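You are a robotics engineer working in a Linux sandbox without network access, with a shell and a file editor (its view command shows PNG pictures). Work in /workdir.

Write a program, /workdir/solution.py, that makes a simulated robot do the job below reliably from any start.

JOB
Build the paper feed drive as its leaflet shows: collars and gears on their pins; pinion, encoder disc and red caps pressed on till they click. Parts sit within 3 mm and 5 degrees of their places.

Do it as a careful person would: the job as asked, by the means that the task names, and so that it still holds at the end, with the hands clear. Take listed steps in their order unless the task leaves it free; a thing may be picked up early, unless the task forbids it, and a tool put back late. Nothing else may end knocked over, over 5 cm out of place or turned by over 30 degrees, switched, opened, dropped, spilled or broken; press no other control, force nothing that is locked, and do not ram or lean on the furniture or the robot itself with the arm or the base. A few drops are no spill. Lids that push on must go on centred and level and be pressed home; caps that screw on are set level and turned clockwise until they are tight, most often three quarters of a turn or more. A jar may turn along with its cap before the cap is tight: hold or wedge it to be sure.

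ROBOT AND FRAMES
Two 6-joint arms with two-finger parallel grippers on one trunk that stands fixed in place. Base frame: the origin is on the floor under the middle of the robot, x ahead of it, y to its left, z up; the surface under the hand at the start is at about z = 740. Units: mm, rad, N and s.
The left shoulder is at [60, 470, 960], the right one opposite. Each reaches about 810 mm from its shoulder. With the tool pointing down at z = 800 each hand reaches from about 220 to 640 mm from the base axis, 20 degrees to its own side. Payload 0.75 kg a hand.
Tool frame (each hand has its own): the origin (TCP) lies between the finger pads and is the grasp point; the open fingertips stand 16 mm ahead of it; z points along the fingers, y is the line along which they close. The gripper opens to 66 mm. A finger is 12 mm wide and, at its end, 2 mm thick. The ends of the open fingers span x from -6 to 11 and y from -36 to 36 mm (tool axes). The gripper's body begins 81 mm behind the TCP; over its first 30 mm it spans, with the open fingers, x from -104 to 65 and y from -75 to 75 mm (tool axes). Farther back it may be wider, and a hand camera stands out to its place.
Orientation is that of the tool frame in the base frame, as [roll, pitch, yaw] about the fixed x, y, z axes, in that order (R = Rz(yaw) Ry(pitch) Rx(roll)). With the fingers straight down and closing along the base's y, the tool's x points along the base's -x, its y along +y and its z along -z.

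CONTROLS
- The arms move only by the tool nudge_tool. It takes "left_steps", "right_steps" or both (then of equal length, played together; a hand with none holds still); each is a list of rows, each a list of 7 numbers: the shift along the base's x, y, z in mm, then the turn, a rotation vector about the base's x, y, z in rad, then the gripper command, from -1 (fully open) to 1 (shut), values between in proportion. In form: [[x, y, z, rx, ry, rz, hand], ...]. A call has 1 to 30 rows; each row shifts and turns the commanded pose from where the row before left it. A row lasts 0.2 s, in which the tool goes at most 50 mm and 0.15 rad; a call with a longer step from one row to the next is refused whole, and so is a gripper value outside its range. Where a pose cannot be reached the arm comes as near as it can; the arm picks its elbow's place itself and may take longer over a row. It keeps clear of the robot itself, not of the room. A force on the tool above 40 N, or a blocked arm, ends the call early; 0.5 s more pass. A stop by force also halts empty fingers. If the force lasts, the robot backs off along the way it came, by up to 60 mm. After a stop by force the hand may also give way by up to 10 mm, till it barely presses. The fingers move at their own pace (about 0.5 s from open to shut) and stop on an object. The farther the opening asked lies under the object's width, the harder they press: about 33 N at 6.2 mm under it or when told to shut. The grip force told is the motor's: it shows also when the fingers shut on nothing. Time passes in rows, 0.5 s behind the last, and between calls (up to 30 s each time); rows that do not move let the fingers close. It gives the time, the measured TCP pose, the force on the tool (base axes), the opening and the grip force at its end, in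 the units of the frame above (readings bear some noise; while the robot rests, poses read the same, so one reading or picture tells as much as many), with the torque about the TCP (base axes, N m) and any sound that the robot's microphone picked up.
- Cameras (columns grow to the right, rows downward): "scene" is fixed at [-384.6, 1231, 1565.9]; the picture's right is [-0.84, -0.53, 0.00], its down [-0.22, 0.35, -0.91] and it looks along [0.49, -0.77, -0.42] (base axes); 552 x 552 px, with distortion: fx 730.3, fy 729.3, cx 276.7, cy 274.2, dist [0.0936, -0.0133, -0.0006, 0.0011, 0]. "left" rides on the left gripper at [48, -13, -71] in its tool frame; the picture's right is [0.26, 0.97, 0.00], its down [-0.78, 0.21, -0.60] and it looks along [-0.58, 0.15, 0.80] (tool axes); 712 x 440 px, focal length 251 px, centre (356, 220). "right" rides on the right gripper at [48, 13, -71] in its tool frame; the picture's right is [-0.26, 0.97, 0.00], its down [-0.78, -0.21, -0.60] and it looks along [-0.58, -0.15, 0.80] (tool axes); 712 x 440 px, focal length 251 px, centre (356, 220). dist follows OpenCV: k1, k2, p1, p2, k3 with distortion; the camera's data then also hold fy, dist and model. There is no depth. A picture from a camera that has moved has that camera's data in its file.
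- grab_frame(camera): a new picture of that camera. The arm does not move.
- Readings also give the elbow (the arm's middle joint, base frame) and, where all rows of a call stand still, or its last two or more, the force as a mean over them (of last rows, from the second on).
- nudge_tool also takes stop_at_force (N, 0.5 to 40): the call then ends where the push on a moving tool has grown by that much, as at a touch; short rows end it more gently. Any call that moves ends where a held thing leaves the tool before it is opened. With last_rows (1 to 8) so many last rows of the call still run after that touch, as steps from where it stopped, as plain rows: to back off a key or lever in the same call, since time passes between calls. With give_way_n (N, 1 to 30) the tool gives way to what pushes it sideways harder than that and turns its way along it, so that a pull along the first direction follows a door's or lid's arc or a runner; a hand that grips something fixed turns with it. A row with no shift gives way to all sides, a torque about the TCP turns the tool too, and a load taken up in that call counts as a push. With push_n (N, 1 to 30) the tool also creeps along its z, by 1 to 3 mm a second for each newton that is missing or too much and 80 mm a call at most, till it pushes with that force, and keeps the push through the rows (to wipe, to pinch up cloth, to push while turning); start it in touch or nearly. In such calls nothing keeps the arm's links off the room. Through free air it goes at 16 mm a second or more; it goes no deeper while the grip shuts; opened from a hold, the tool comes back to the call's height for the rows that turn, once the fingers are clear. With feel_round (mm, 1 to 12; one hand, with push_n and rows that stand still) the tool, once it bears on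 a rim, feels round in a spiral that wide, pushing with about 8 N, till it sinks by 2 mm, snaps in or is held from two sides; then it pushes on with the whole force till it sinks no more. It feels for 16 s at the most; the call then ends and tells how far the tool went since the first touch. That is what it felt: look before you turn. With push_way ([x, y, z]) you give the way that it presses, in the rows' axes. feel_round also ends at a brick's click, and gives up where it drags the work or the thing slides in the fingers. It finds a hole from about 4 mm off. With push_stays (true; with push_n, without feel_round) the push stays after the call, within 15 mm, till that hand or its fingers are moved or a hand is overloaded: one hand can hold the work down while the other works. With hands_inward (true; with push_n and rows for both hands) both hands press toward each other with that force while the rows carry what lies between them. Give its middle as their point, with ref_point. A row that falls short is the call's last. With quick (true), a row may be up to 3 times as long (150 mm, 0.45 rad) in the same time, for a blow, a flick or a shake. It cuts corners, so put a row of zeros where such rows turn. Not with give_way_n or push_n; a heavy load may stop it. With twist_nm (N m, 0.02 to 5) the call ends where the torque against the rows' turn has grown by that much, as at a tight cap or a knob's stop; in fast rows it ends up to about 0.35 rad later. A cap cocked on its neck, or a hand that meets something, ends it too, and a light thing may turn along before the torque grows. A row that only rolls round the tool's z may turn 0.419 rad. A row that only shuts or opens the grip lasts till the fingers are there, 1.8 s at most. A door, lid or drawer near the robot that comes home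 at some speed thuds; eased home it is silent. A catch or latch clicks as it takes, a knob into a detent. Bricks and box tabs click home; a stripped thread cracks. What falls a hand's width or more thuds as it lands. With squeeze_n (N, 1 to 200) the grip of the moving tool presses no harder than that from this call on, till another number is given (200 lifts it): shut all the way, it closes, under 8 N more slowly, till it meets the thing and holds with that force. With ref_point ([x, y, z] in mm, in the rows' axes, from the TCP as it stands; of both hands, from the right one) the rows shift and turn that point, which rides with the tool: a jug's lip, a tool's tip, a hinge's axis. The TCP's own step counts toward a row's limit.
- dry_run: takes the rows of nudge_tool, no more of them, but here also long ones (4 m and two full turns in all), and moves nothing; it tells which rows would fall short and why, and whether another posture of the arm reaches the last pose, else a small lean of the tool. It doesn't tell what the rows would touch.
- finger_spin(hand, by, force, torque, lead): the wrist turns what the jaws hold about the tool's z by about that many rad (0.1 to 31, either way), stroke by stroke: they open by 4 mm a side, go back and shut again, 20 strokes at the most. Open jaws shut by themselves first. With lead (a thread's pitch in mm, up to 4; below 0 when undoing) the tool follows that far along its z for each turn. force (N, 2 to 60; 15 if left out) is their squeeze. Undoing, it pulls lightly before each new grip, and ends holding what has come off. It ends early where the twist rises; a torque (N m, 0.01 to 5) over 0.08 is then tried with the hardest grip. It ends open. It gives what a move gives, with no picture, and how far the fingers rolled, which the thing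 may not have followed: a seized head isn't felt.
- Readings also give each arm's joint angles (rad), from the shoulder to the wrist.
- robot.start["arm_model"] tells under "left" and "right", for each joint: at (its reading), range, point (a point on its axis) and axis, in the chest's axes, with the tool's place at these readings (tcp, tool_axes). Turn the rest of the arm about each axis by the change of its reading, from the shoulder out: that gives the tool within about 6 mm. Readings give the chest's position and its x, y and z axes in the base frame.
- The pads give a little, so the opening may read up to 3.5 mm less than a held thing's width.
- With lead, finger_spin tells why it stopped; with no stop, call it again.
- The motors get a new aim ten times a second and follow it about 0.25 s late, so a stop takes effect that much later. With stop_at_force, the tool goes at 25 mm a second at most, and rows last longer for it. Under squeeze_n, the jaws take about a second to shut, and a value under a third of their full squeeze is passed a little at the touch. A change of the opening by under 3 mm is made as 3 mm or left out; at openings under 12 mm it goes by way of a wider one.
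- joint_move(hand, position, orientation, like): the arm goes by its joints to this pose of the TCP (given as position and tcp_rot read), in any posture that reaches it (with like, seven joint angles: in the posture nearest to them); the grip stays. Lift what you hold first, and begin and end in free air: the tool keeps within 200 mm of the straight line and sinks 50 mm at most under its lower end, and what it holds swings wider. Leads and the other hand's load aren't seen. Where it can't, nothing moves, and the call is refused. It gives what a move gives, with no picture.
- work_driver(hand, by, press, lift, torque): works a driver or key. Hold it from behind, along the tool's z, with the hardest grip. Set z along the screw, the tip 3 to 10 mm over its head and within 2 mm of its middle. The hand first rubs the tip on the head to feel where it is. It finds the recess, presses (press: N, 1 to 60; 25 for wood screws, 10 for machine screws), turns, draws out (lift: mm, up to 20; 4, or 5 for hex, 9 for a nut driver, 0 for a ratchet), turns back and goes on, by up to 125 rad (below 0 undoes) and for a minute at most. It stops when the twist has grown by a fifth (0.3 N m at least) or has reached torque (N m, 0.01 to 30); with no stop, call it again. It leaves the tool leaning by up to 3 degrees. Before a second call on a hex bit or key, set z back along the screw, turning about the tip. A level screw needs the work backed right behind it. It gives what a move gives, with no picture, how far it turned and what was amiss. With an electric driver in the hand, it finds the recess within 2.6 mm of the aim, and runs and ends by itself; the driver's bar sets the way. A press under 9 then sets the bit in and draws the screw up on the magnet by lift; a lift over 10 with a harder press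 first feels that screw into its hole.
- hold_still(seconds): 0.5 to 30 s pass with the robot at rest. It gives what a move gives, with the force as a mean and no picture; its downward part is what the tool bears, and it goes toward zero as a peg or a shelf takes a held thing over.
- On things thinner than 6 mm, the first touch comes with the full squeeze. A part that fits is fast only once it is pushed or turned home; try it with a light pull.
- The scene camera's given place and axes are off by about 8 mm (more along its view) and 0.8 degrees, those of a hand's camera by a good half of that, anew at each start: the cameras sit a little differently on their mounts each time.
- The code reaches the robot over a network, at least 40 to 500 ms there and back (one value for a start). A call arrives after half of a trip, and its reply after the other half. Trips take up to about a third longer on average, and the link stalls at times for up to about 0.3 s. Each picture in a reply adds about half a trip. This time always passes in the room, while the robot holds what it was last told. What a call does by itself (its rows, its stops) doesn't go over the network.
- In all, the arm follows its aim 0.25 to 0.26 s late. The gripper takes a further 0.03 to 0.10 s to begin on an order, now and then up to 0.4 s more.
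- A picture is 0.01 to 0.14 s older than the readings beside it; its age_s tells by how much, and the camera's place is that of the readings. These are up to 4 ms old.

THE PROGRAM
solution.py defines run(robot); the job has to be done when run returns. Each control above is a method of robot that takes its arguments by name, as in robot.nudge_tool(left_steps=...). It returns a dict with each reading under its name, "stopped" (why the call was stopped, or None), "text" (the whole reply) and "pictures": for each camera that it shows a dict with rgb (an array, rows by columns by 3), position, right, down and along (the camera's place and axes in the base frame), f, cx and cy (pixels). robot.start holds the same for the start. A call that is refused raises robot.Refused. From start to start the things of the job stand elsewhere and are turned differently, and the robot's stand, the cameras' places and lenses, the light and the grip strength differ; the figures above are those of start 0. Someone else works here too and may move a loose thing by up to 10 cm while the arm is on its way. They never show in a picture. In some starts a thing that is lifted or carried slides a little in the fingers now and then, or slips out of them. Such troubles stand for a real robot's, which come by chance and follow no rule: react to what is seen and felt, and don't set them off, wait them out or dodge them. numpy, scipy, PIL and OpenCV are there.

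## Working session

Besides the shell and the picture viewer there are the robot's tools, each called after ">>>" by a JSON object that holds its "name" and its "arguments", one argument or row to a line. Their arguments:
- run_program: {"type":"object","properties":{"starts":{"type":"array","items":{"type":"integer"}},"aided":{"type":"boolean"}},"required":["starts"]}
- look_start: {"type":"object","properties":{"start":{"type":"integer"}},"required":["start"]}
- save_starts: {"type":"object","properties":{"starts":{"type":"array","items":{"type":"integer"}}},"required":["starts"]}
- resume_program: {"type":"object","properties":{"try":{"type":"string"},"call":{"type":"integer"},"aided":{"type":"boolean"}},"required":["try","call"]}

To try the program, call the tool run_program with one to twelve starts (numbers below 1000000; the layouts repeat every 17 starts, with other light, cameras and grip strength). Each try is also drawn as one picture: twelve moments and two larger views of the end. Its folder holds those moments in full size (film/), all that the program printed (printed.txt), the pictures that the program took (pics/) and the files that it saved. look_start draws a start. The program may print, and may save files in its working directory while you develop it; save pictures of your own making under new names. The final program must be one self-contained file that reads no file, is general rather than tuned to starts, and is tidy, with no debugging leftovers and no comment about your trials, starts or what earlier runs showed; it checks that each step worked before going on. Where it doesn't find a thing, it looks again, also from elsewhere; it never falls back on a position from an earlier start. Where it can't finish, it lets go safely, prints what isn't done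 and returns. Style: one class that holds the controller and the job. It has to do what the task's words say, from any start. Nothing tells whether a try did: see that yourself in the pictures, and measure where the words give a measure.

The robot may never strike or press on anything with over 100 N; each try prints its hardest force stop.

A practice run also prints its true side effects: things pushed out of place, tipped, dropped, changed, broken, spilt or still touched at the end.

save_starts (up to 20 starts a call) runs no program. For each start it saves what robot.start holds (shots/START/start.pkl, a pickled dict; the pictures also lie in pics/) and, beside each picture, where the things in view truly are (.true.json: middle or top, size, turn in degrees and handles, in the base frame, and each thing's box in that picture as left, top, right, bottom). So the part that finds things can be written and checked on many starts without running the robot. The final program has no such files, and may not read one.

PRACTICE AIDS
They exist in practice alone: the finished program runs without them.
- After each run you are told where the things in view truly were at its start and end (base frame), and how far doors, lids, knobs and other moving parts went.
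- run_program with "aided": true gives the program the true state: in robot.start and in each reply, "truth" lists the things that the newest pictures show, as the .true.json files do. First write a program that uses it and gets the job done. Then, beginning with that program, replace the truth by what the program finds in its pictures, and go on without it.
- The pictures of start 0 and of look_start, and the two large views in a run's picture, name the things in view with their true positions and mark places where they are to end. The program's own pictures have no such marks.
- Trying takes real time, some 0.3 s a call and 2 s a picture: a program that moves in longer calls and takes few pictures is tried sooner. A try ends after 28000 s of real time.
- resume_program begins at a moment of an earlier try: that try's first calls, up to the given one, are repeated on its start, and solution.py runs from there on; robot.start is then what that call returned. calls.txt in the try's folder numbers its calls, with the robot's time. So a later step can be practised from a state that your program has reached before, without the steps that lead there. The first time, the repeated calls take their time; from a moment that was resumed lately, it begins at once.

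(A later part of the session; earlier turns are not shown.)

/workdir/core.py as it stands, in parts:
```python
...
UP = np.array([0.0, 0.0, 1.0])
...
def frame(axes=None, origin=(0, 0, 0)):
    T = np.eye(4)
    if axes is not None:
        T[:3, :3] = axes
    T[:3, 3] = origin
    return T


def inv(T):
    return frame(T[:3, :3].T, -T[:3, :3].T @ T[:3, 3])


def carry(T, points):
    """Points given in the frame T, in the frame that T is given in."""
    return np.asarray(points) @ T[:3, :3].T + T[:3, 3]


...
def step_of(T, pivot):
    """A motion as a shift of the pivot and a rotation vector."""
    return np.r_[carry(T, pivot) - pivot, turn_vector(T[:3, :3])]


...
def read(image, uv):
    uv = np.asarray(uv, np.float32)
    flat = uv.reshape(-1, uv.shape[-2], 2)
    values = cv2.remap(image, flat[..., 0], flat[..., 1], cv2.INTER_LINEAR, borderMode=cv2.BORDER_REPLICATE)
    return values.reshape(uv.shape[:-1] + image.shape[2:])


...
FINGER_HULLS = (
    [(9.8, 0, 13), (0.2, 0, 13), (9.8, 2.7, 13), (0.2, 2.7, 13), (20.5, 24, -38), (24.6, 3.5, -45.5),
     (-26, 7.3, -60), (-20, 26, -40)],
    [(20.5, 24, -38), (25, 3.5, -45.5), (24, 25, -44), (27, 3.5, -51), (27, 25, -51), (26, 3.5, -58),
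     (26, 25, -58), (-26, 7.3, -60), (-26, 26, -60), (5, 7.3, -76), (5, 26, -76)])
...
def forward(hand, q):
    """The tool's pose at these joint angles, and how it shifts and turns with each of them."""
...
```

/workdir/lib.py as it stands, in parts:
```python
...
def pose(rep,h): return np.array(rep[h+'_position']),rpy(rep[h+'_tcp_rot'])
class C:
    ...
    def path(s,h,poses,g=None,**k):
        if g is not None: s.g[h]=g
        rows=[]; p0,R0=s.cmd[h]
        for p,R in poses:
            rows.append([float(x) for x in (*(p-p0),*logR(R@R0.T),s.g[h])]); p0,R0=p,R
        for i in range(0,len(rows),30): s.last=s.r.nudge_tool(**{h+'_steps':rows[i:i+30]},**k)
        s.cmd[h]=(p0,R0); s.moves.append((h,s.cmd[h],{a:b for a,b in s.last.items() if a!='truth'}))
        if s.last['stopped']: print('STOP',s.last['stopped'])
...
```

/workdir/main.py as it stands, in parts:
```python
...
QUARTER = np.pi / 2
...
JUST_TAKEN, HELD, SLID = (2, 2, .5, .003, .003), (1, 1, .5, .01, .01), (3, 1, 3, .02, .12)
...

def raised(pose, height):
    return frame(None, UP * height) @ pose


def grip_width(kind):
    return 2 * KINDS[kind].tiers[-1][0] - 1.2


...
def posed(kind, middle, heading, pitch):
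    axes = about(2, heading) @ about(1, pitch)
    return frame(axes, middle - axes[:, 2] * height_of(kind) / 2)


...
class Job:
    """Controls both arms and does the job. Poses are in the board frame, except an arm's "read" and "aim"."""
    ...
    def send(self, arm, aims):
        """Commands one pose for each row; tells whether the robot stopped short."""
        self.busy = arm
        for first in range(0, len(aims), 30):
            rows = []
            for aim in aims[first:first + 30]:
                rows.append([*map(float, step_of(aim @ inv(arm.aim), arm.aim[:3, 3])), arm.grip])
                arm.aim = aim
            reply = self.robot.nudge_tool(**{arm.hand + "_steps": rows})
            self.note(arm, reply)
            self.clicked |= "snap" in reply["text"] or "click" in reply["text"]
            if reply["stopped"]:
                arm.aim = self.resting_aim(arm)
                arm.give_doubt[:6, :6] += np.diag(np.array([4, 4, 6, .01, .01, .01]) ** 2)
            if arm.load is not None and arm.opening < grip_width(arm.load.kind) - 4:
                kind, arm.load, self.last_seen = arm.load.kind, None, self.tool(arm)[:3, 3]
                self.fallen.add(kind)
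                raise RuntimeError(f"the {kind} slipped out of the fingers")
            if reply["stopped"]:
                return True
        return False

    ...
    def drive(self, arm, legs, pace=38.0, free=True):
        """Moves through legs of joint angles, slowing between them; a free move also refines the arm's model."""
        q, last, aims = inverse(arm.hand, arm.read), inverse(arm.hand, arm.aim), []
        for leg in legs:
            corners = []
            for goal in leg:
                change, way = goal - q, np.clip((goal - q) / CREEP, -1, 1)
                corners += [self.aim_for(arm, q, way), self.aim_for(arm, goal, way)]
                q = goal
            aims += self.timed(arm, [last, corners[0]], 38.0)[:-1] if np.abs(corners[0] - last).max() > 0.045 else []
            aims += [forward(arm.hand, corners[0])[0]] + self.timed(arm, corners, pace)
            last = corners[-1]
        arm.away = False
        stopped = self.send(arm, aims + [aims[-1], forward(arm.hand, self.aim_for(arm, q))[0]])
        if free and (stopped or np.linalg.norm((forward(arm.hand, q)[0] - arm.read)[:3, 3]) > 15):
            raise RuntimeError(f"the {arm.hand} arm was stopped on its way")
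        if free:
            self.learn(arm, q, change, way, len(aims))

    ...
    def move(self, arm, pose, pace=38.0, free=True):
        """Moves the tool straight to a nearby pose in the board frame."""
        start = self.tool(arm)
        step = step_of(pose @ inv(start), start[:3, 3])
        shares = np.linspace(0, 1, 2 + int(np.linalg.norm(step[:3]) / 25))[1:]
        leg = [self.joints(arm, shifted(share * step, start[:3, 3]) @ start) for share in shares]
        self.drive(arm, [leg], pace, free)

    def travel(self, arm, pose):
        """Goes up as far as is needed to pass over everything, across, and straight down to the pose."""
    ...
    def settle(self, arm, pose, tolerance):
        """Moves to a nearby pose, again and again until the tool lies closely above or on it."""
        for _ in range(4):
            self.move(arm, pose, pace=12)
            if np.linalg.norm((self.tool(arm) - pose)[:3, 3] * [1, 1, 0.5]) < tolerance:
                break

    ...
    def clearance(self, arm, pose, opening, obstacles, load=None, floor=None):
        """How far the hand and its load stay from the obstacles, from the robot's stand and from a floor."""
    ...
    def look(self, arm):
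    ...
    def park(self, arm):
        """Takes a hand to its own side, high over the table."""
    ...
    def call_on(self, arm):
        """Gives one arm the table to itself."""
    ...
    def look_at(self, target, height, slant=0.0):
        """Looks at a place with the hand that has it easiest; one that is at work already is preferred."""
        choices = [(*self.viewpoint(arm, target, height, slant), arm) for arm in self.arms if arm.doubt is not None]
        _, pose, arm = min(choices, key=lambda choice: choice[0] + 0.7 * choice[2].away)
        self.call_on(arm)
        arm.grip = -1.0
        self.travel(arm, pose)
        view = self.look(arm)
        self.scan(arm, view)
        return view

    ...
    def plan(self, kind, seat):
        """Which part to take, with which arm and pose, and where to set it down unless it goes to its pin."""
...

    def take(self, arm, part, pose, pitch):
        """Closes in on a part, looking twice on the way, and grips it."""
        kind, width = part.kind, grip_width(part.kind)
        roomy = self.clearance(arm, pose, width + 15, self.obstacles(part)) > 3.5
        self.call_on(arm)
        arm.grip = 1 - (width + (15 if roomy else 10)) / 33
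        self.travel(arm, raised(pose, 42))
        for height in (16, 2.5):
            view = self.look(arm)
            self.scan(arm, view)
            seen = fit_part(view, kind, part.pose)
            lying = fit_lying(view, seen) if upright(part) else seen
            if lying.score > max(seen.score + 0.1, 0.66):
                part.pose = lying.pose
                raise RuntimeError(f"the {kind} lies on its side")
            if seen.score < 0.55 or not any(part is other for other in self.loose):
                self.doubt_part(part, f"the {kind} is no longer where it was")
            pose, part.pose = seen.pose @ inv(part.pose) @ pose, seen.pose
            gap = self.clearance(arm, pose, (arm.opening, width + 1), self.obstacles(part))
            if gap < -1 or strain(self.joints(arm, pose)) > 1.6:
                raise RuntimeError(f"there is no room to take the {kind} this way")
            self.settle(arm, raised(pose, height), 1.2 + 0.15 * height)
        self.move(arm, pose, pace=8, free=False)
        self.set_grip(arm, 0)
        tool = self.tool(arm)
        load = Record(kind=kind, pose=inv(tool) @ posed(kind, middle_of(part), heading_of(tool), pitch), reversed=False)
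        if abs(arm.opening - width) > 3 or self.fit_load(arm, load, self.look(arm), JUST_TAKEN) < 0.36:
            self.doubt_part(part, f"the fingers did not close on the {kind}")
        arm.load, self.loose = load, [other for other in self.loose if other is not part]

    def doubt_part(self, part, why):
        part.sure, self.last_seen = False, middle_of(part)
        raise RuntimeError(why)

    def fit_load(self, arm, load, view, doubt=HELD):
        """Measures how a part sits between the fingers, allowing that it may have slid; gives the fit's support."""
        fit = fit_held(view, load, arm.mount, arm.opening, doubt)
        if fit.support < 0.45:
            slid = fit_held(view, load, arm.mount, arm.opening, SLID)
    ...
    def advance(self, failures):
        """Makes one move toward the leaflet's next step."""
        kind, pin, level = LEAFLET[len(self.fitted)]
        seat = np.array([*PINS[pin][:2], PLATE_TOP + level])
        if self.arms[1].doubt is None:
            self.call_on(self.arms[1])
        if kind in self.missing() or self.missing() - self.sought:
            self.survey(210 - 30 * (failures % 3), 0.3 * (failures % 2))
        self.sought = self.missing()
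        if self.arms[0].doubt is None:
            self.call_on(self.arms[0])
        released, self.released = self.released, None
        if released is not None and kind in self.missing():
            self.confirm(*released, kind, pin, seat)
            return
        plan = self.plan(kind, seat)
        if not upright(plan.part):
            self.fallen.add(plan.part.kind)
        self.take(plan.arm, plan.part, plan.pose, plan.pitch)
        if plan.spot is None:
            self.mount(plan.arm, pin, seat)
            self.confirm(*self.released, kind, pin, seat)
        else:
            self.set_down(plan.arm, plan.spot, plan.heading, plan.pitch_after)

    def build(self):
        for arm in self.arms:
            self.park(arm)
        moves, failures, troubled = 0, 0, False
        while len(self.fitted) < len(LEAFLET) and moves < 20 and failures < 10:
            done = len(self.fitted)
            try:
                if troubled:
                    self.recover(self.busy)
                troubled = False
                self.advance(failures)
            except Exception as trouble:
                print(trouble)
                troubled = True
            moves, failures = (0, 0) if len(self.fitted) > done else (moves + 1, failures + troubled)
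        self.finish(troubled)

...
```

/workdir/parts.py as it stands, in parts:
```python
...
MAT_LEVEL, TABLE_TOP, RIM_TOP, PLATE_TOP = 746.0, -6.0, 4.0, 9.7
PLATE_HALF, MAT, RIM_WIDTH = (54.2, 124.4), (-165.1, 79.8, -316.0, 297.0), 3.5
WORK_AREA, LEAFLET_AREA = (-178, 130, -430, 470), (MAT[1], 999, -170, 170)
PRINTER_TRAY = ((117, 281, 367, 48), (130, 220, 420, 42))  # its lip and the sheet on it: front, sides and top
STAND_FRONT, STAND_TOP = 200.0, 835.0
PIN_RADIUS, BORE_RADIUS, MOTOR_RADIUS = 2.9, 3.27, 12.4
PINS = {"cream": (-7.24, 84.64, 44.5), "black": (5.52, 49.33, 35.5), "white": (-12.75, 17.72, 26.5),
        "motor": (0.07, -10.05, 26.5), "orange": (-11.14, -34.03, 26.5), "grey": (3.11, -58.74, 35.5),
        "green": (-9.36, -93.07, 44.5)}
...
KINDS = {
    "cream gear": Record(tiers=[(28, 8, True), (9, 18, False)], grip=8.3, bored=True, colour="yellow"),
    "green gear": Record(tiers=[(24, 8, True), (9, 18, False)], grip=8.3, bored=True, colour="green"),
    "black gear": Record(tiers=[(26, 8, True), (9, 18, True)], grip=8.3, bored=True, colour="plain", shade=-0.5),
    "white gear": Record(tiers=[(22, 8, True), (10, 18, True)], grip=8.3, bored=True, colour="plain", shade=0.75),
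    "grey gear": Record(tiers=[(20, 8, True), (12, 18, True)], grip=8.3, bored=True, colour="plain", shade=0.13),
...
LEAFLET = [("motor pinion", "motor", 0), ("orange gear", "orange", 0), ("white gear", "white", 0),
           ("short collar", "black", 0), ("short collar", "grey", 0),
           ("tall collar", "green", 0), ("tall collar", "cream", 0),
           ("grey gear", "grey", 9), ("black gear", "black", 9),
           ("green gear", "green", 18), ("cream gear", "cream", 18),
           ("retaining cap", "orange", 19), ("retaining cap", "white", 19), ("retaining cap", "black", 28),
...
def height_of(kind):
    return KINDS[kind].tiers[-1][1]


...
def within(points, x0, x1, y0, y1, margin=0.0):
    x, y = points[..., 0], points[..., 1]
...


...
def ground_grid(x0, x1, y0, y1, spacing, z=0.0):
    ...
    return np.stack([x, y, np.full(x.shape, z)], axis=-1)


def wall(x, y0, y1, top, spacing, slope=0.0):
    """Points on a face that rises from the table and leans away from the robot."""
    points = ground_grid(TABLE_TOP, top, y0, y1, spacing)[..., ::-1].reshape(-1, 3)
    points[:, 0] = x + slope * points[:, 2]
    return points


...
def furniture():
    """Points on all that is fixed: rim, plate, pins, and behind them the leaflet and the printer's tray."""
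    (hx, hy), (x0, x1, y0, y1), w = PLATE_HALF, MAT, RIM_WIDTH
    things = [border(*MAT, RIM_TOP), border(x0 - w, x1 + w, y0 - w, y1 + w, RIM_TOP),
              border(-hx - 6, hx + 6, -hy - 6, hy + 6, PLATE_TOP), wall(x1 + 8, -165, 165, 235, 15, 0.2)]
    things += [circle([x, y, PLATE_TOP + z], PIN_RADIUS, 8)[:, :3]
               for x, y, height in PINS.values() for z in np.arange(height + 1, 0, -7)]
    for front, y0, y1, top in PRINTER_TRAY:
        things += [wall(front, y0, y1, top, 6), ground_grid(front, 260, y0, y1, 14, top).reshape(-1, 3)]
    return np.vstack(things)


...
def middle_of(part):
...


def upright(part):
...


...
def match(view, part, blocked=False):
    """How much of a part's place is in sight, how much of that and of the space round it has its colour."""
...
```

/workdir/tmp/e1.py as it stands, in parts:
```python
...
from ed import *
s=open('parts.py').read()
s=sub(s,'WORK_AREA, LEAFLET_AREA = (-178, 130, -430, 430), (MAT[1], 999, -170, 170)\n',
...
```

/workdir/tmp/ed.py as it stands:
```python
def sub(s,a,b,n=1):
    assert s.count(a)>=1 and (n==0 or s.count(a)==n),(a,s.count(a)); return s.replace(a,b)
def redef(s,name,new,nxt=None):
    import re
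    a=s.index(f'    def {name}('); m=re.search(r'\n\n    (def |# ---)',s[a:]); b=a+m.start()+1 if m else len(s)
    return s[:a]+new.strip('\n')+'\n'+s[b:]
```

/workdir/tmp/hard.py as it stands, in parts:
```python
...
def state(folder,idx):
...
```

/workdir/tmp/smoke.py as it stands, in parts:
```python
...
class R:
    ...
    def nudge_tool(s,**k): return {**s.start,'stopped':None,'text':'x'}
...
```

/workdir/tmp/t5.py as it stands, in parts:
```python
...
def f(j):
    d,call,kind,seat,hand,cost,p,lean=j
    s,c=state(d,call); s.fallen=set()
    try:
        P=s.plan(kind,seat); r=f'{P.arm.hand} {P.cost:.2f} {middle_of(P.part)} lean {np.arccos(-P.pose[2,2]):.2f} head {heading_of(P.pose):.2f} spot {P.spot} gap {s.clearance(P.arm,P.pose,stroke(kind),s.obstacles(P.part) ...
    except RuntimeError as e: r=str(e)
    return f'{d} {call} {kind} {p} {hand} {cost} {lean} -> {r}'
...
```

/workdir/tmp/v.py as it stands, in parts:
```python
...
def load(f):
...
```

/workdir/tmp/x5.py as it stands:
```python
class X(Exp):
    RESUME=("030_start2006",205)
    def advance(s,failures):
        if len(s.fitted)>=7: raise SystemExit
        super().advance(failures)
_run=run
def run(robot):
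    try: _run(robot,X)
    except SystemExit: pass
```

View /workdir/tmp/a.png

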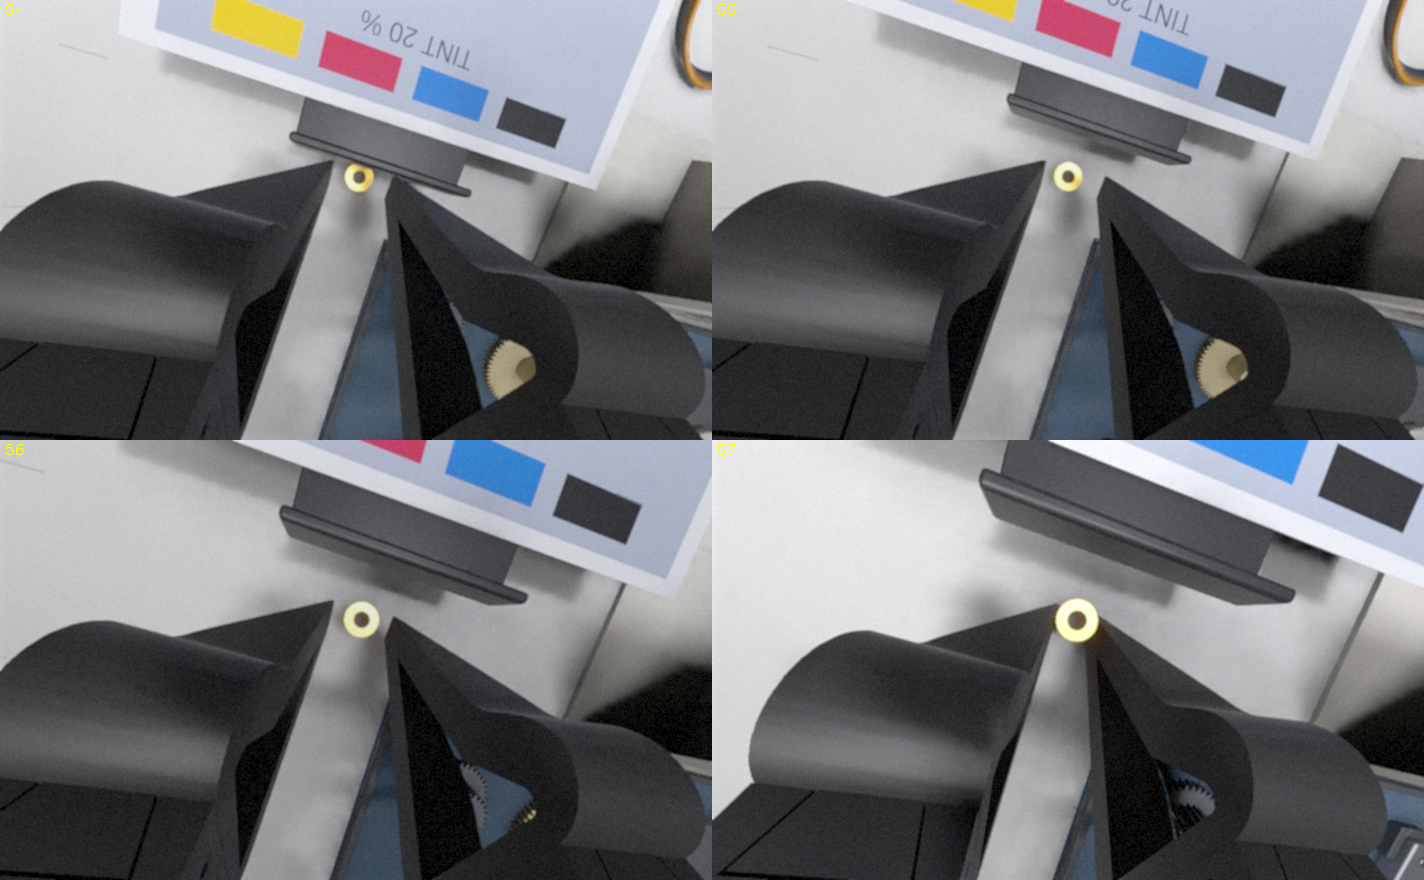

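```bash
cd /workdir && cat > tmp/e2.py <<'E'
import sys; sys.path.insert(0,'/workdir/tmp')
from ed import *
s=open('parts.py').read()
s=sub(s,'PRINTER_TRAY = ((117, 281, 367, 48), (130, 220, 420, 42))  # its lip and the sheet on it: front, sides and top\n',
 'PRINTER_TRAY = ((116, 281, 367), (130, 220, 420))  # the front and sides of its lip and of the sheet on it\n'
 'TRAY_BOTTOM, TRAY_TOP = 23, 47\n')
s=sub(s,'''def wall(x, y0, y1, top, spacing, slope=0.0):
    """Points on a face that rises from the table and leans away from the robot."""
    points = ground_grid(TABLE_TOP, top, y0, y1, spacing)''','''def wall(x, y0, y1, foot, top, spacing, slope=0.0):
    """Points on a face that is turned to the robot and may lean away from it."""
    points = ground_grid(foot, top, y0, y1, spacing)''')
s=sub(s,'wall(x1 + 8, -165, 165, 235, 15, 0.2)','wall(x1 + 8, -165, 165, 0, 230, 15, 0.2)')
s=sub(s,'''    for front, y0, y1, top in PRINTER_TRAY:
        things += [wall(front, y0, y1, top, 6), ground_grid(front, 260, y0, y1, 14, top).reshape(-1, 3)]
''','''    for front, y0, y1 in PRINTER_TRAY:
        things += [wall(front, y0, y1, TRAY_BOTTOM, TRAY_TOP, 4),
                   ground_grid(front, 260, y0, y1, 14, TRAY_TOP).reshape(-1, 3)]
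''')
open('parts.py','w').write(s)
s=open('main.py').read()
s=sub(s,'''    def take(self, arm, part, pose, pitch):
''','''    def way_in(self, arm, pose, opening):
        """From where the fingers come to a pose: from straight above, but lengthwise under an overhang."""
        there, above = (self.clearance(arm, raised(pose, height), opening, furniture()) for height in (0, 30))
        return UP if above > min(there, 8) else pose[:3, 2] / pose[2, 2]

    def take(self, arm, part, pose, pitch):
''')
s=sub(s,'''        self.call_on(arm)
        arm.grip = 1 - (width + (15 if roomy else 10)) / 33
        self.travel(arm, raised(pose, 42))
''','''        way = self.way_in(arm, pose, width + 15)
        self.call_on(arm)
        arm.grip = 1 - (width + (15 if roomy else 10)) / 33
        self.travel(arm, raised(pose, 42, way))
''')
s=sub(s,'self.settle(arm, raised(pose, height), 1.2 + 0.15 * height)','self.settle(arm, raised(pose, height, way), 1.2 + 0.15 * height)')
s=sub(s,'''        if abs(arm.opening - width) > 3 or self.fit_load(arm, load, self.look(arm), JUST_TAKEN) < 0.36:
            self.doubt_part(part, f"the fingers did not close on the {kind}")
        arm.load, self.loose = load, [other for other in self.loose if other is not part]
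''','''        if abs(arm.opening - width) > 3 or self.fit_load(arm, load, self.look(arm), JUST_TAKEN) < 0.36:
            self.doubt_part(part, f"the fingers did not close on the {kind}")
        arm.load, self.loose = load, [other for other in self.loose if other is not part]
        self.back_out(arm)

    def back_out(self, arm):
        """Draws the hand out from under an overhang, if it is under one."""
        tool = self.tool(arm)
        way = self.way_in(arm, tool, arm.opening)
        if way is not UP:
            self.move(arm, raised(tool, 8, way * [5, 5, 1]), pace=8, free=False)
''')
s=sub(s,'''def raised(pose, height):
    return frame(None, UP * height) @ pose
''','''def raised(pose, height, way=UP):
    return frame(None, way * height) @ pose
''')
s=sub(s,'''        tool = self.tool(arm)
        if tool[2, 3] < 75:
''','''        self.back_out(arm)
        tool = self.tool(arm)
        if tool[2, 3] < 75:
''')
open('main.py','w').write(s)
E
python3 tmp/e2.py && sed -i 's/gap {s.clearance(P.arm,P.pose,stroke(kind),s.obstacles(P.part)):.1f}/gap {s.clearance(P.arm,P.pose,stroke(kind),s.obstacles(P.part)):.1f} way {s.way_in(P.arm,P.pose,grip_width(kind)+15)}/' tmp/t5.py && python3 tmp/t5.py | grep -v "grey gear"
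```

```text
027_start115 181 tall collar [ 92.2 227.    3. ] left 0.99 0.47 -> left 0.99 [ 92.1 227.    3. ] lean 0.47 head 0.02 spot None gap 0.9 way [0. 0. 1.]
027_start124 103 short collar [ 27.7 315.3  -1.5] left 0.91 0.18 -> left 0.91 [ 27.7 315.3  -1.5] lean 0.18 head 1.51 spot [-81.1  40.    0. ] gap 4.2 way [0. 0. 1.]
027_start127 363 retaining cap [ 95.9 228.   -0. ] left 0.75 0.47 -> left 0.75 [ 95.9 228.   -0. ] lean 0.47 head -0.04 spot None gap 1.1 way [0. 0. 1.]
028_start1003 216 tall collar [ 38.9 310.    3. ] left 0.76 0.33 -> left 0.76 [ 38.9 310.    3. ] lean 0.33 head 1.54 spot None gap 2.1 way [0. 0. 1.]
028_start1008 143 short collar [ 25.9 313.3  -1.5] left 1.27 0.56 -> left 1.27 [ 25.9 313.3  -1.5] lean 0.56 head -1.48 spot None gap 6.6 way [0. 0. 1.]
028_start1009 133 short collar [ 94.8 308.2  -1.5] left 0.48 0.33 -> left 0.49 [ 94.8 308.2  -1.5] lean 0.33 head 0.47 spot None gap 4.6 way [0. 0. 1.]
028_start1010 164 tall collar [ 52.4 313.1   3. ] left 0.27 0.47 -> left 0.27 [ 52.4 313.1   3. ] lean 0.47 head 1.58 spot None gap 3.5 way [0. 0. 1.]
028_start1012 154 short collar [ 94.4 263.7  -1.5] left 0.99 0.33 -> left 0.99 [ 94.4 263.7  -1.5] lean 0.33 head 0.00 spot None gap 1.1 way [0. 0. 1.]
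028_start1013 186 tall collar [ 94.  270.5   3. ] left 0.27 0.33 -> left 0.27 [ 94.  270.5   3. ] lean 0.33 head 0.00 spot None gap 3.3 way [0. 0. 1.]
028_start1015 448 retaining cap [ 24.1 314.1  -0. ] left 0.64 0.18 -> left 0.64 [ 24.1 314.1  -0. ] lean 0.18 head 1.62 spot None gap 4.1 way [0. 0. 1.]
028_start1016 183 tall collar [ 92.1 226.9   3. ] left 0.87 0.47 -> left 0.87 [ 92.1 226.9   3. ] lean 0.47 head 0.02 spot None gap 0.8 way [0. 0. 1.]
030_start2006 200 tall collar [ 37.5 313.    3. ] left 0.45 0.47 -> left 0.45 [ 37.5 313.    3. ] lean 0.47 head 1.55 spot None gap 3.3 way [0. 0. 1.]
030_start2006 205 tall collar [112.3 328.6   3. ] left 0.01 0.47 -> left 0.54 [112.3 328.6   3. ] lean 0.56 head 0.06 spot None gap 2.3 way [-0.6 -0.   1. ]
030_start2006 215 tall collar [112.4 328.7   3. ] left 0.01 0.47 -> left 0.56 [112.4 328.7   3. ] lean 0.56 head 0.06 spot None gap 2.2 way [-0.6 -0.   1. ]
030_start2011 162 short collar [ 26.4 312.8  -1.5] left 1.27 0.56 -> left 1.27 [ 26.4 312.8  -1.5] lean 0.56 head -1.48 spot None gap 6.1 way [0. 0. 1.]
030_start2013 183 tall collar [ 57.1 312.4   3. ] left 0.32 0.33 -> left 0.32 [ 57.1 312.4   3. ] lean 0.33 head 1.58 spot None gap 4.1 way [0. 0. 1.]
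030_start2014 346 retaining cap [ 97.3 227.6  -0. ] left 0.52 0.47 -> left 0.52 [ 97.3 227.6  -0. ] lean 0.47 head -0.04 spot None gap 2.0 way [0. 0. 1.]
030_start2015 153 short collar [ 93.8 264.1  -1.5] left 1.13 0.33 -> left 1.13 [ 93.8 264.1  -1.5] lean 0.33 head -0.00 spot None gap 0.6 way [0. 0. 1.]
030_start2015 314 cream gear [ 26.7 243.2   9. ] left 0.17 0.47 -> left 0.17 [ 26.7 243.2   9. ] lean 0.47 head 0.20 spot None gap 36.9 way [0. 0. 1.]
030_start2019 173 tall collar [ 92.2 226.8   3. ] left 0.84 0.47 -> left 0.84 [ 92.2 226.8   3. ] lean 0.47 head 0.02 spot None gap 0.9 way [0. 0. 1.]
```

```bash
cd /workdir && cat > tmp/e3.py <<'E'
import sys; sys.path.insert(0,'/workdir/tmp')
from ed import *
s=open('main.py').read()
a=s.index('    def way_in('); b=s.index('    def take(')
s=s[:a]+s[b:]
s=sub(s,'''def grip_width(kind):
''','''def way_to(pose):
    """From where the fingers come to a pose: from straight above, but lengthwise where the tray overhangs it."""
    tips = carry(pose, FINGER_HULLS[0][0])
    overhung = any(within(tips, front, 999, y0, y1, 12) for front, y0, y1 in PRINTER_TRAY)
    return pose[:3, 2] / pose[2, 2] if overhung else UP


def grip_width(kind):
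''')
s=sub(s,'''        way = self.way_in(arm, pose, width + 15)
''','')
s=sub(s,'kind, width = part.kind, grip_width(part.kind)\n','kind, width, way = part.kind, grip_width(part.kind), way_to(pose)\n')
s=redef(s,'back_out','''
    def back_out(self, arm):
        """Draws the hand out from under the tray, if it is there."""
        tool = self.tool(arm)
        if way_to(tool) is not UP:
            self.move(arm, raised(tool, 8, way_to(tool) * [5, 5, 1]), pace=8, free=False)
''')
open('main.py','w').write(s)
E
python3 tmp/e3.py && python3 mk.py dev tmp/x5.py && python3 tmp/smoke.py 2>&1 | tail -5
```

```text
UNDEFINED lean in top
UNDEFINED pitch in top
CRASH the left arm was stopped on its way
END 0.0 6
```

>>> {"name": "resume_program", "arguments": {
  "try": "030_start2006",
  "call": 205
}}

```text
start 2006: the program ran to its end; ended at 488 s after 25 calls; force stops 0; side effects: none; picture: runs/032_start2006/film.png
truly, at the start (base frame, mm): white gear middle [391.0, -246.0, 755.0], turned 90.0 degrees; black gear middle [466.0, -196.0, 755.0], turned 8.0 degrees; short collar middle [476.0, 147.0, 750.0], turned 32.0 degrees; cream gear middle [550.0, 160.0, 755.0], turned -90.0 degrees; tall collar middle [565.0, 290.0, 749.0], turned -122.0 degrees; orange gear middle [401.0, -157.0, 755.0], turned -95.0 degrees; grey gear middle [562.0, 235.0, 755.0], turned -90.0 degrees; short collar middle [407.0, 251.0, 750.0], turned -25.0 degrees; green gear middle [534.0, -292.0, 755.0], turned -18.0 degrees; tall collar middle [441.0, 178.0, 755.0], turned -19.0 degrees; motor pinion middle [511.0, 240.0, 755.0], turned 9.0 degrees; encoder disc middle [432.0, 100.0, 753.0], turned -83.0 degrees; retaining cap middle [542.0, -221.0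, 752.0], turned 164.0 degrees; retaining cap middle [423.0, 216.0, 752.0], turned -16.0 degrees; retaining cap middle [467.0, 227.0, 752.0], turned -155.0 degrees; retaining cap middle [406.0, 164.0, 752.0], turned 38.0 degrees
truly, at the end (base frame, mm): white gear middle [513.0, -2.0, 765.0], turned 138.0 degrees; black gear middle [466.0, -196.0, 755.0], turned 8.0 degrees; short collar middle [531.0, 29.0, 760.0], turned 34.0 degrees; cream gear middle [550.0, 160.0, 755.0], turned -90.0 degrees; tall collar middle [518.0, 65.0, 765.0], turned -140.0 degrees; orange gear middle [514.0, -54.0, 765.0], turned -72.0 degrees; grey gear middle [562.0, 235.0, 755.0], turned -90.0 degrees; short collar middle [529.0, -78.0, 760.0], turned -25.0 degrees; green gear middle [534.0, -292.0, 755.0], turned -18.0 degrees; tall collar middle [516.0, -113.0, 765.0], turned -66.0 degrees; motor pinion middle [525.0, -30.0, 765.0], turned -76.0 degrees; encoder disc middle [432.0, 100.0, 753.0], turned -83.0 degrees; retaining cap middle [542.0, -221.0, 752.0], turned 164.0 degrees; retaining cap middle [423.0, 216.0, 752.0], turned -16.0 degrees; retaining cap middle [467.0, 227.0, 752.0], turned -155.0 degrees; retaining cap middle [406.0, 164.0, 752.0], turned 38.0 degrees
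```

```bash
cd /workdir && cat > tmp/t6.py <<'E'
import sys; sys.path.insert(0,'/workdir/tmp')
from hard import *
import re,glob
np.set_printoptions(precision=0,suppress=True)
for d in sorted(glob.glob('runs/02[3478]_*')+glob.glob('runs/030_*')):
    L=open(d+'/out.txt').read().split('\n'); call=None
    for i,l in enumerate(L):
        if l.startswith('ADVANCE'): call=int(l.split()[-1])
        m=re.match(r'\s+GONE ([a-z ]+) \[(.*?)\]',l)
        if m:
            p=np.array(m[2].split(),float)
            for j in range(i,min(i+80,len(L))):
                n=re.match(r'\s+new '+m[1]+r' \[(.*?)\] (\w+)',L[j])
                if n:
                    q=np.array(n[1].split(),float)
                    if np.linalg.norm(q-p)>10:
                        try: s,c=state(d[5:],call) if call>99 else (None,None)
                        except Exception: s=None
                        r=KINDS[m[1]].tiers[0][0]
                        gp=min([np.linalg.norm((middle_of(o)-q)[:2])-r-KINDS[o.kind].tiers[0][0] for o in s.loose if np.linalg.norm(middle_of(o)-p)>8] or [99]) if s else -99
                        plate=np.hypot(max(abs(q[0])-54.2,0),max(abs(q[1])-124.4,0))-r
                        rim=min(q[0]-MAT[0],MAT[1]-q[0],q[1]-MAT[2],MAT[3]-q[1]); rim=rim-r if rim>0 else -rim-r-3.5
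                        print(d[5:],m[1],p,q,n[2],'moved %.0f'%np.linalg.norm(q-p),'gap parts %.0f plate %.0f rim %.0f'%(gp,plate,rim), 'lines later',j-i)
                    break
E
python3 tmp/t6.py; nproc
```

```text
023_start105 retaining cap [ -96. -307.    6.] [ -95. -216.    6.] up moved 91 gap parts 185 plate 94 rim 63 lines later 1
023_start106 cream gear [ 25. 181.   9.] [ 18. 211.   9.] up moved 31 gap parts 16 plate 58 rim 34 lines later 6
024_start110 black gear [ -47. -236.    9.] [  -8. -180.    9.] up moved 68 gap parts 36 plate 30 rim 62 lines later 1
024_start112 retaining cap [-144.  -63.    6.] [-116. -106.    6.] up moved 51 gap parts 81 plate 56 rim 43 lines later 1
024_start113 black gear [ -48. -213.    9.] [-113. -217.    9.] up moved 65 gap parts 19 plate 83 rim 26 lines later 33
024_start119 tall collar [-82. -23.   9.] [-93.  26.   9.] up moved 51 gap parts 26 plate 32 rim 65 lines later 1
027_start115 white gear [-112. -107.    9.] [-132.  -27.    9.] up moved 83 gap parts -99 plate 56 rim 11 lines later 1
027_start118 retaining cap [-157.   74.    6.] [-102.   47.    6.] up moved 61 gap parts -99 plate 41 rim 57 lines later 15
027_start130 retaining cap [-83.   5.   6.] [-100.  -67.    6.] up moved 74 gap parts -99 plate 39 rim 59 lines later 21
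027_start132 encoder disc [-127.  190.    7.] [-93. 148.   7.] up moved 54 gap parts 6 plate 29 rim 56 lines later 1
027_start140 white gear [ -94. -119.    9.] [-98. -90.   9.] up moved 29 gap parts 35 plate 22 rim 45 lines later 8
028_start1009 motor pinion [-83.  82.   9.] [-124.  122.    9.] up moved 57 gap parts -99 plate 62 rim 33 lines later 12
028_start1013 short collar [-140.   24.    4.] [-88.  44.   4.] up moved 55 gap parts 26 plate 27 rim 70 lines later 1
028_start1015 motor pinion [-108.   39.    9.] [-139.  118.    9.] up moved 85 gap parts -99 plate 77 rim 18 lines later 8
028_start1016 short collar [-13. 279.   4.] [-77. 213.   4.] up moved 93 gap parts 29 plate 84 rim 77 lines later 1
030_start2006 tall collar [ 37. 313.   3.] [112. 329.   3.] up moved 76 gap parts 79 plate 205 rim 22 lines later 1
030_start2008 orange gear [-106. -296.    9.] [ -17. -274.    9.] up moved 92 gap parts -99 plate 132 rim 24 lines later 1
030_start2009 white gear [-105.  -49.    9.] [-126. -109.    9.] up moved 64 gap parts 47 plate 50 rim 17 lines later 8
030_start2014 orange gear [-98. -16.   9.] [-126.  -67.    9.] up moved 58 gap parts -99 plate 53 rim 22 lines later 14
030_start2015 cream gear [ 25. 180.   9.] [ 27. 243.   9.] up moved 63 gap parts -99 plate 91 rim 25 lines later 7
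2
```

```bash
cd /workdir && cat > tmp/mc.py <<'E'
import sys,os; os.environ['OMP_NUM_THREADS']='1'; os.environ['OPENBLAS_NUM_THREADS']='1'; sys.path.insert(0,'/workdir/tmp')
from hard import *
import glob,copy,time
np.set_printoptions(precision=0,suppress=True)
rng=np.random.default_rng(int(sys.argv[1]))
D={}
for d in sorted(glob.glob('runs/02[78]_*')+glob.glob('runs/030_*')): D[int(d.split('start')[1])%17]=d[5:]
def states(folder):
    S=[]
    with open(f'runs/{folder}/state.pk','rb') as f:
        while True:
            try: S.append(pickle.load(f))
            except EOFError: break
    return [x for x in S if all(a.doubt is not None for a in x[2]['arms'])]
ST={L:states(d) for L,d in D.items()}
for it in range(int(sys.argv[2])):
    L=rng.choice(list(ST)); k=rng.integers(len(ST[L])) if rng.random()<.4 else rng.integers(6); c,t,d,loose=copy.deepcopy(ST[L][k])
    s=Job.__new__(Job); vars(s).update(d); s.loose=loose; s.fallen=set()
    kind,pin,level=LEAFLET[len(s.fitted)]; seat=np.array([*PINS[pin][:2],PLATE_TOP+level])
    P=[p for p in s.loose if p.kind==kind and p.sure]
    if not P: continue
    part=P[rng.integers(len(P))]; r=KINDS[kind].tiers[0][0]; p=middle_of(part); onmat=within(p,*MAT)
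    for _ in range(200):
        a=rng.uniform(0,2*np.pi); v=np.array([np.cos(a),np.sin(a),0])*rng.uniform(25,100); q=p+v
        gp=min([np.linalg.norm((middle_of(o)-q)[:2])-r-KINDS[o.kind].tiers[0][0] for o in s.loose if o is not part] or [99])
        plate=np.hypot(max(abs(q[0])-54.2,0),max(abs(q[1])-124.4,0))-r
        if gp>6 and plate>20 and (within(q,*MAT,-r-10) if onmat else not within(q,*MAT,r+13) and within(q,-165,113,-430,470) and not within(q,*LEAFLET_AREA,20)): break
    else: continue
    part.pose=frame(None,v)@part.pose
    # the same-kind twins are out of the game half of the time
    if rng.random()<.5:
        for o in P:
            if o is not part: o.sure=False
    log=[]
    for step in range(7):
        try: plan=s.plan(kind,seat)
        except RuntimeError as e: log.append('NOWAY'); break
        log.append(f'{plan.arm.hand[0]}{plan.cost:.2f}'+('' if plan.part is part else '*'))
        if plan.spot is None: break
        rest=QUARTER*round(plan.pitch_after/QUARTER); k2=plan.part.kind
        plan.part.pose=posed(k2,plan.spot+UP*(KINDS[k2].tiers[0][0] if abs(rest)==QUARTER else height_of(k2)/2),plan.heading,rest)
    else: log.append('ENDLESS')
    print(L,D[L],c,kind,p,q,'up' if upright(part) else 'lying','gp %.0f'%gp,*log,flush=True)
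E
nohup nice python3 tmp/mc.py 1 900 > tmp/mc1.txt 2>&1 &
cd /workdir && python3 mk.py dev && python3 tmp/smoke.py 2>&1 | tail -5; sleep 20; cat tmp/mc1.txt
```

```text
UNDEFINED lean in top
UNDEFINED pitch in top
CRASH the left arm was stopped on its way
END 0.0 0
14 030_start2020 128 orange gear [-105.  -87.    9.] [-93. -58.   9.] up gp 28 l0.40
6 028_start1009 153 tall collar [-118.  241.    9.] [-122.  266.    9.] up gp 28 l0.24
14 030_start2020 110 orange gear [ -36. -238.    9.] [ -44. -198.    9.] up gp 28 r0.65 l0.24
10 028_start1013 144 short collar [ -2. 192.   4.] [ 43. 157.   4.] up gp 72 l0.45
15 030_start2021 243 green gear [  45. -292.    9.] [  13. -222.    9.] up gp 109 r0.05
6 028_start1009 239 green gear [  31. -269.    9.] [  26. -213.    9.] up gp 74 r0.04
13 030_start2019 153 tall collar [-79.  35.   9.] [-137.  -28.    9.] up gp 42 l0.47
15 030_start2021 261 cream gear [ 25. 179.   9.] [ 24. 210.   9.] up gp 38 l0.23
12 028_start1015 134 short collar [-94. 282.   4.] [-124.  231.    4.] up gp 13 l0.41
1 028_start1004 155 tall collar [-92. 315.   3.] [-131.  359.    3.] up gp 72 l0.46
1 028_start1004 82 white gear [-112. -273.    9.] [-122. -225.    9.] up gp 49 r0.37
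12 028_start1015 115 white gear [-128.  -78.    9.] [-115. -162.    9.] up gp 22 l0.24
7 030_start2013 131 short collar [-83.  74.   4.] [-106.   16.    4.] up gp 50 l0.33
16 028_start1019 217 black gear [-119. -288.    9.] [-100. -267.    9.] up gp 13 l0.06
7 030_start2013 91 white gear [  16. -193.    9.] [  41. -203.    9.] up gp 46 r0.29
0 030_start2006 205 tall collar [112. 329.   3.] [108. 375.   3.] up gp 112 l0.14
9 030_start2015 153 short collar [-134.  308.   -2.] [-78. 320.  -2.] up gp 51 l0.50
0 030_start2006 161 tall collar [-84. 199.   9.] [-53. 203.   9.] up gp 32 l0.47 r0.02
8 030_start2014 99 white gear [  31. -186.    9.] [   6. -210.    9.] up gp 13 r0.38
12 028_start1015 247 black gear [ -63. -208.    9.] [  21. -191.    9.] up gp 43 r0.48 l0.07
11 030_start2017 184 short collar [-104.   49.    4.] [-117.   14.    4.] up gp 22 r0.88
11 030_start2017 48 motor pinion [-104.   49.    9.] [-116.  114.    9.] up gp 18 r1.14
9 030_start2015 115 white gear [  31. -185.    9.] [   5. -201.    9.] up gp 13 r0.42 l0.01
10 028_start1013 128 short collar [-152.  285.    4.] [-137.  243.    4.] up gp 43 l0.54
8 030_start2014 139 short collar [-153.  121.    4.] [-93. 182.   4.] up gp 25 l0.62
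9 030_start2015 93 orange gear [-129.  -72.    9.] [-114.  -31.    9.] up gp 53 l0.39
8 030_start2014 118 short collar [-153.  121.    4.] [-125.  175.    4.] up gp 28 l0.56
4 030_start2010 165 tall collar [  7. 230.   9.] [-47. 251.   9.] up gp 17 l0.44 r0.01
15 030_start2021 113 short collar [-148.   53.    4.] [-122.    9.    4.] up gp 22 l0.32*
2 030_start2008 68 orange gear [-106. -296.    9.] [ -72. -274.    9.] up gp 25 r0.43
15 030_start2021 113 short collar [-148.   53.    4.] [-123.   92.    4.] up gp 69 l0.46
13 030_start2019 112 short collar [-13. 276.   4.] [-97. 242.   4.] up gp 35 l0.38
0 030_start2006 62 orange gear [-125. -137.    9.] [-132.  -59.    9.] up gp 94 r0.19
8 030_start2014 118 short collar [-17. 282.   4.] [-32. 198.   4.] up gp 26 l0.53
14 030_start2020 128 orange gear [-105.  -87.    9.] [-107.  -61.    9.] up gp 14 l0.40
0 030_start2006 393 retaining cap [-119.  185.    6.] [-144.  245.    6.] up gp 30 l0.35
1 028_start1004 126 short collar [-100.  258.    4.] [-19. 219.   4.] up gp 23 l0.62
2 030_start2008 156 short collar [-122.   19.    4.] [-145.   31.    4.] up gp 25 r1.03
6 028_start1009 67 orange gear [-125. -168.    9.] [ -33. -201.    9.] up gp 20 r0.23
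16 028_start1019 178 tall collar [-64. 313.   3.] [-59. 345.   3.] up gp 79 l0.09
10 028_start1013 107 short collar [-152.  285.    4.] [-131.  243.    4.] up gp 39 l0.32
2 030_start2008 414 retaining cap [ -12. -147.    6.] [ -47. -151.    6.] up gp 232 r0.58
14 030_start2020 128 orange gear [-105.  -87.    9.] [-96.  -8.   9.] up gp 6 l0.40
4 030_start2010 397 retaining cap [-31. 212.   6.] [-92. 278.   6.] up gp 32 l0.64
4 030_start2010 90 white gear [ -95. -121.    9.] [-110. -159.    9.] up gp 15 r0.30
15 030_start2021 202 grey gear [ 36. 254.   9.] [-17. 221.   9.] up gp 11 l0.06
3 030_start2009 312 retaining cap [-117. -257.    6.] [ -76. -256.    6.] up gp 43 l0.22*
10 028_start1013 107 short collar [-152.  285.    4.] [-130.  250.    4.] up gp 45 l0.31
13 030_start2019 132 short collar [-137.  271.    4.] [-85. 264.   4.] up gp 60 l0.25
16 028_start1019 61 orange gear [-117. -169.    9.] [ -95. -100.    9.] up gp 26 l0.21
12 028_start1015 448 retaining cap [ 24. 314.  -0.] [ 26. 361.  -0.] up gp 236 l0.32
4 030_start2010 226 grey gear [ 27. 271.   9.] [ 21. 236.   9.] up gp 7 l0.94 r0.68
9 030_start2015 115 white gear [  31. -185.    9.] [ -25. -264.    9.] up gp 10 r0.42 l0.01
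6 028_start1009 153 tall collar [-157.  146.    9.] [-102.  217.    9.] up gp 15 l0.25
9 030_start2015 456 retaining cap [-97.  -6.   6.] [-102.  -33.    6.] up gp 123 l0.30
5 030_start2011 162 short collar [ 26. 313.  -2.] [  2. 355.  -2.] up gp 47 l0.81
10 028_start1013 102 short collar [-152.  285.    4.] [-112.  241.    4.] up gp 28 l0.44
7 030_start2013 378 retaining cap [-153.   82.    6.] [-113.    7.    6.] up gp 100 l0.46
7 030_start2013 131 short collar [-83.  74.   4.] [-114.   85.    4.] up gp 22 l0.34
16 028_start1019 61 orange gear [-117. -169.    9.] [ -86. -202.    9.] up gp 10 l0.08
4 030_start2010 90 white gear [ -95. -121.    9.] [-113.  -73.    9.] up gp 15 r0.29
13 030_start2019 153 tall collar [ 92. 227.   3.] [106. 282.   3.] up gp 48 l0.04
1 028_start1004 344 retaining cap [-104.  204.    6.] [-117.  177.    6.] up gp 71 l0.15*
15 030_start2021 183 tall collar [-87.  -2.   9.] [-118.   -3.    9.] up gp 31 l0.32
10 028_start1013 64 orange gear [-110. -293.    9.] [-117. -260.    9.] up gp 9 r0.29
14 030_start2020 70 motor pinion [-116.  215.    9.] [-59. 278.   9.] up gp 12 l0.61
```

```bash
cd /workdir && cat > tmp/e4.py <<'E'
import sys; sys.path.insert(0,'/workdir/tmp')
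from ed import *
s=open('main.py').read()
s=sub(s,'''            rows = []
            for aim in aims[first:first + 30]:
                rows.append([*map(float, step_of(aim @ inv(arm.aim), arm.aim[:3, 3])), arm.grip])
                arm.aim = aim
            reply = self.robot.nudge_tool(**{arm.hand + "_steps": rows})
''','''            path = [arm.aim] + aims[first:first + 30]
            rows = [[*map(float, step_of(b @ inv(a), a[:3, 3])), arm.grip] for a, b in zip(path, path[1:])]
            reply = self.robot.nudge_tool(**{arm.hand + "_steps": rows})
            arm.aim = path[-1]
''')
s=sub(s,'''        if free and (stopped or np.linalg.norm((forward(arm.hand, q)[0] - arm.read)[:3, 3]) > 15):
''','''        shortfall = np.linalg.norm((forward(arm.hand, q)[0] - arm.read)[:3, 3])
        if free and (stopped or shortfall > 15 and self.tool(arm)[2, 3] < 70):
''')
s=sub(s,'''        if self.arms[1].doubt is None:
            self.call_on(self.arms[1])
''','''        if self.arms[1].doubt is None:
            for arm in self.arms:
                self.park(arm)
            self.call_on(self.arms[1])
''')
s=sub(s,'''    def build(self):
        for arm in self.arms:
            self.park(arm)
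''','''    def build(self):
        """Works through the leaflet, and gives up only on a step that goes wrong again and again."""
''')
open('main.py','w').write(s)
E
python3 tmp/e4.py && python3 mk.py dev && python3 tmp/smoke.py 2>&1 | tail -5; cat tmp/smoke.py
```

```text
UNDEFINED lean in top
UNDEFINED pitch in top
t=0 the plate was not found
smoke ok
import sys,os,pickle,runpy,symtable,builtins,numpy as np
src=open('/workdir/solution.py').read(); os.makedirs('/workdir/tmp/smoke',exist_ok=True); os.chdir('/workdir/tmp/smoke')
G=runpy.run_path('/workdir/solution.py')
def walk(t):
    for y in t.get_symbols():
        if y.is_global() and y.is_referenced() and y.get_name() not in G and not hasattr(builtins,y.get_name()): print('UNDEFINED',y.get_name(),'in',t.get_name())
    for c in t.get_children(): walk(c)
walk(symtable.symtable(src,'s','exec'))
class R:
    class Refused(Exception): pass
    start=pickle.load(open('/workdir/shots/0/start.pkl','rb'))
    def nudge_tool(s,**k): return {**s.start,'stopped':None,'text':'x'}
    def grab_frame(s,camera): return {'pictures':s.start['pictures']}
import time; t=time.time()
class Stop(BaseException): pass
n=[0]; f=R.nudge_tool
def lim(s,**k):
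    n[0]+=1
    if n[0]>25: raise Stop
    return f(s,**k)
R.nudge_tool=lim
try: G['run'](R())
except Stop: print('smoke ok')
```

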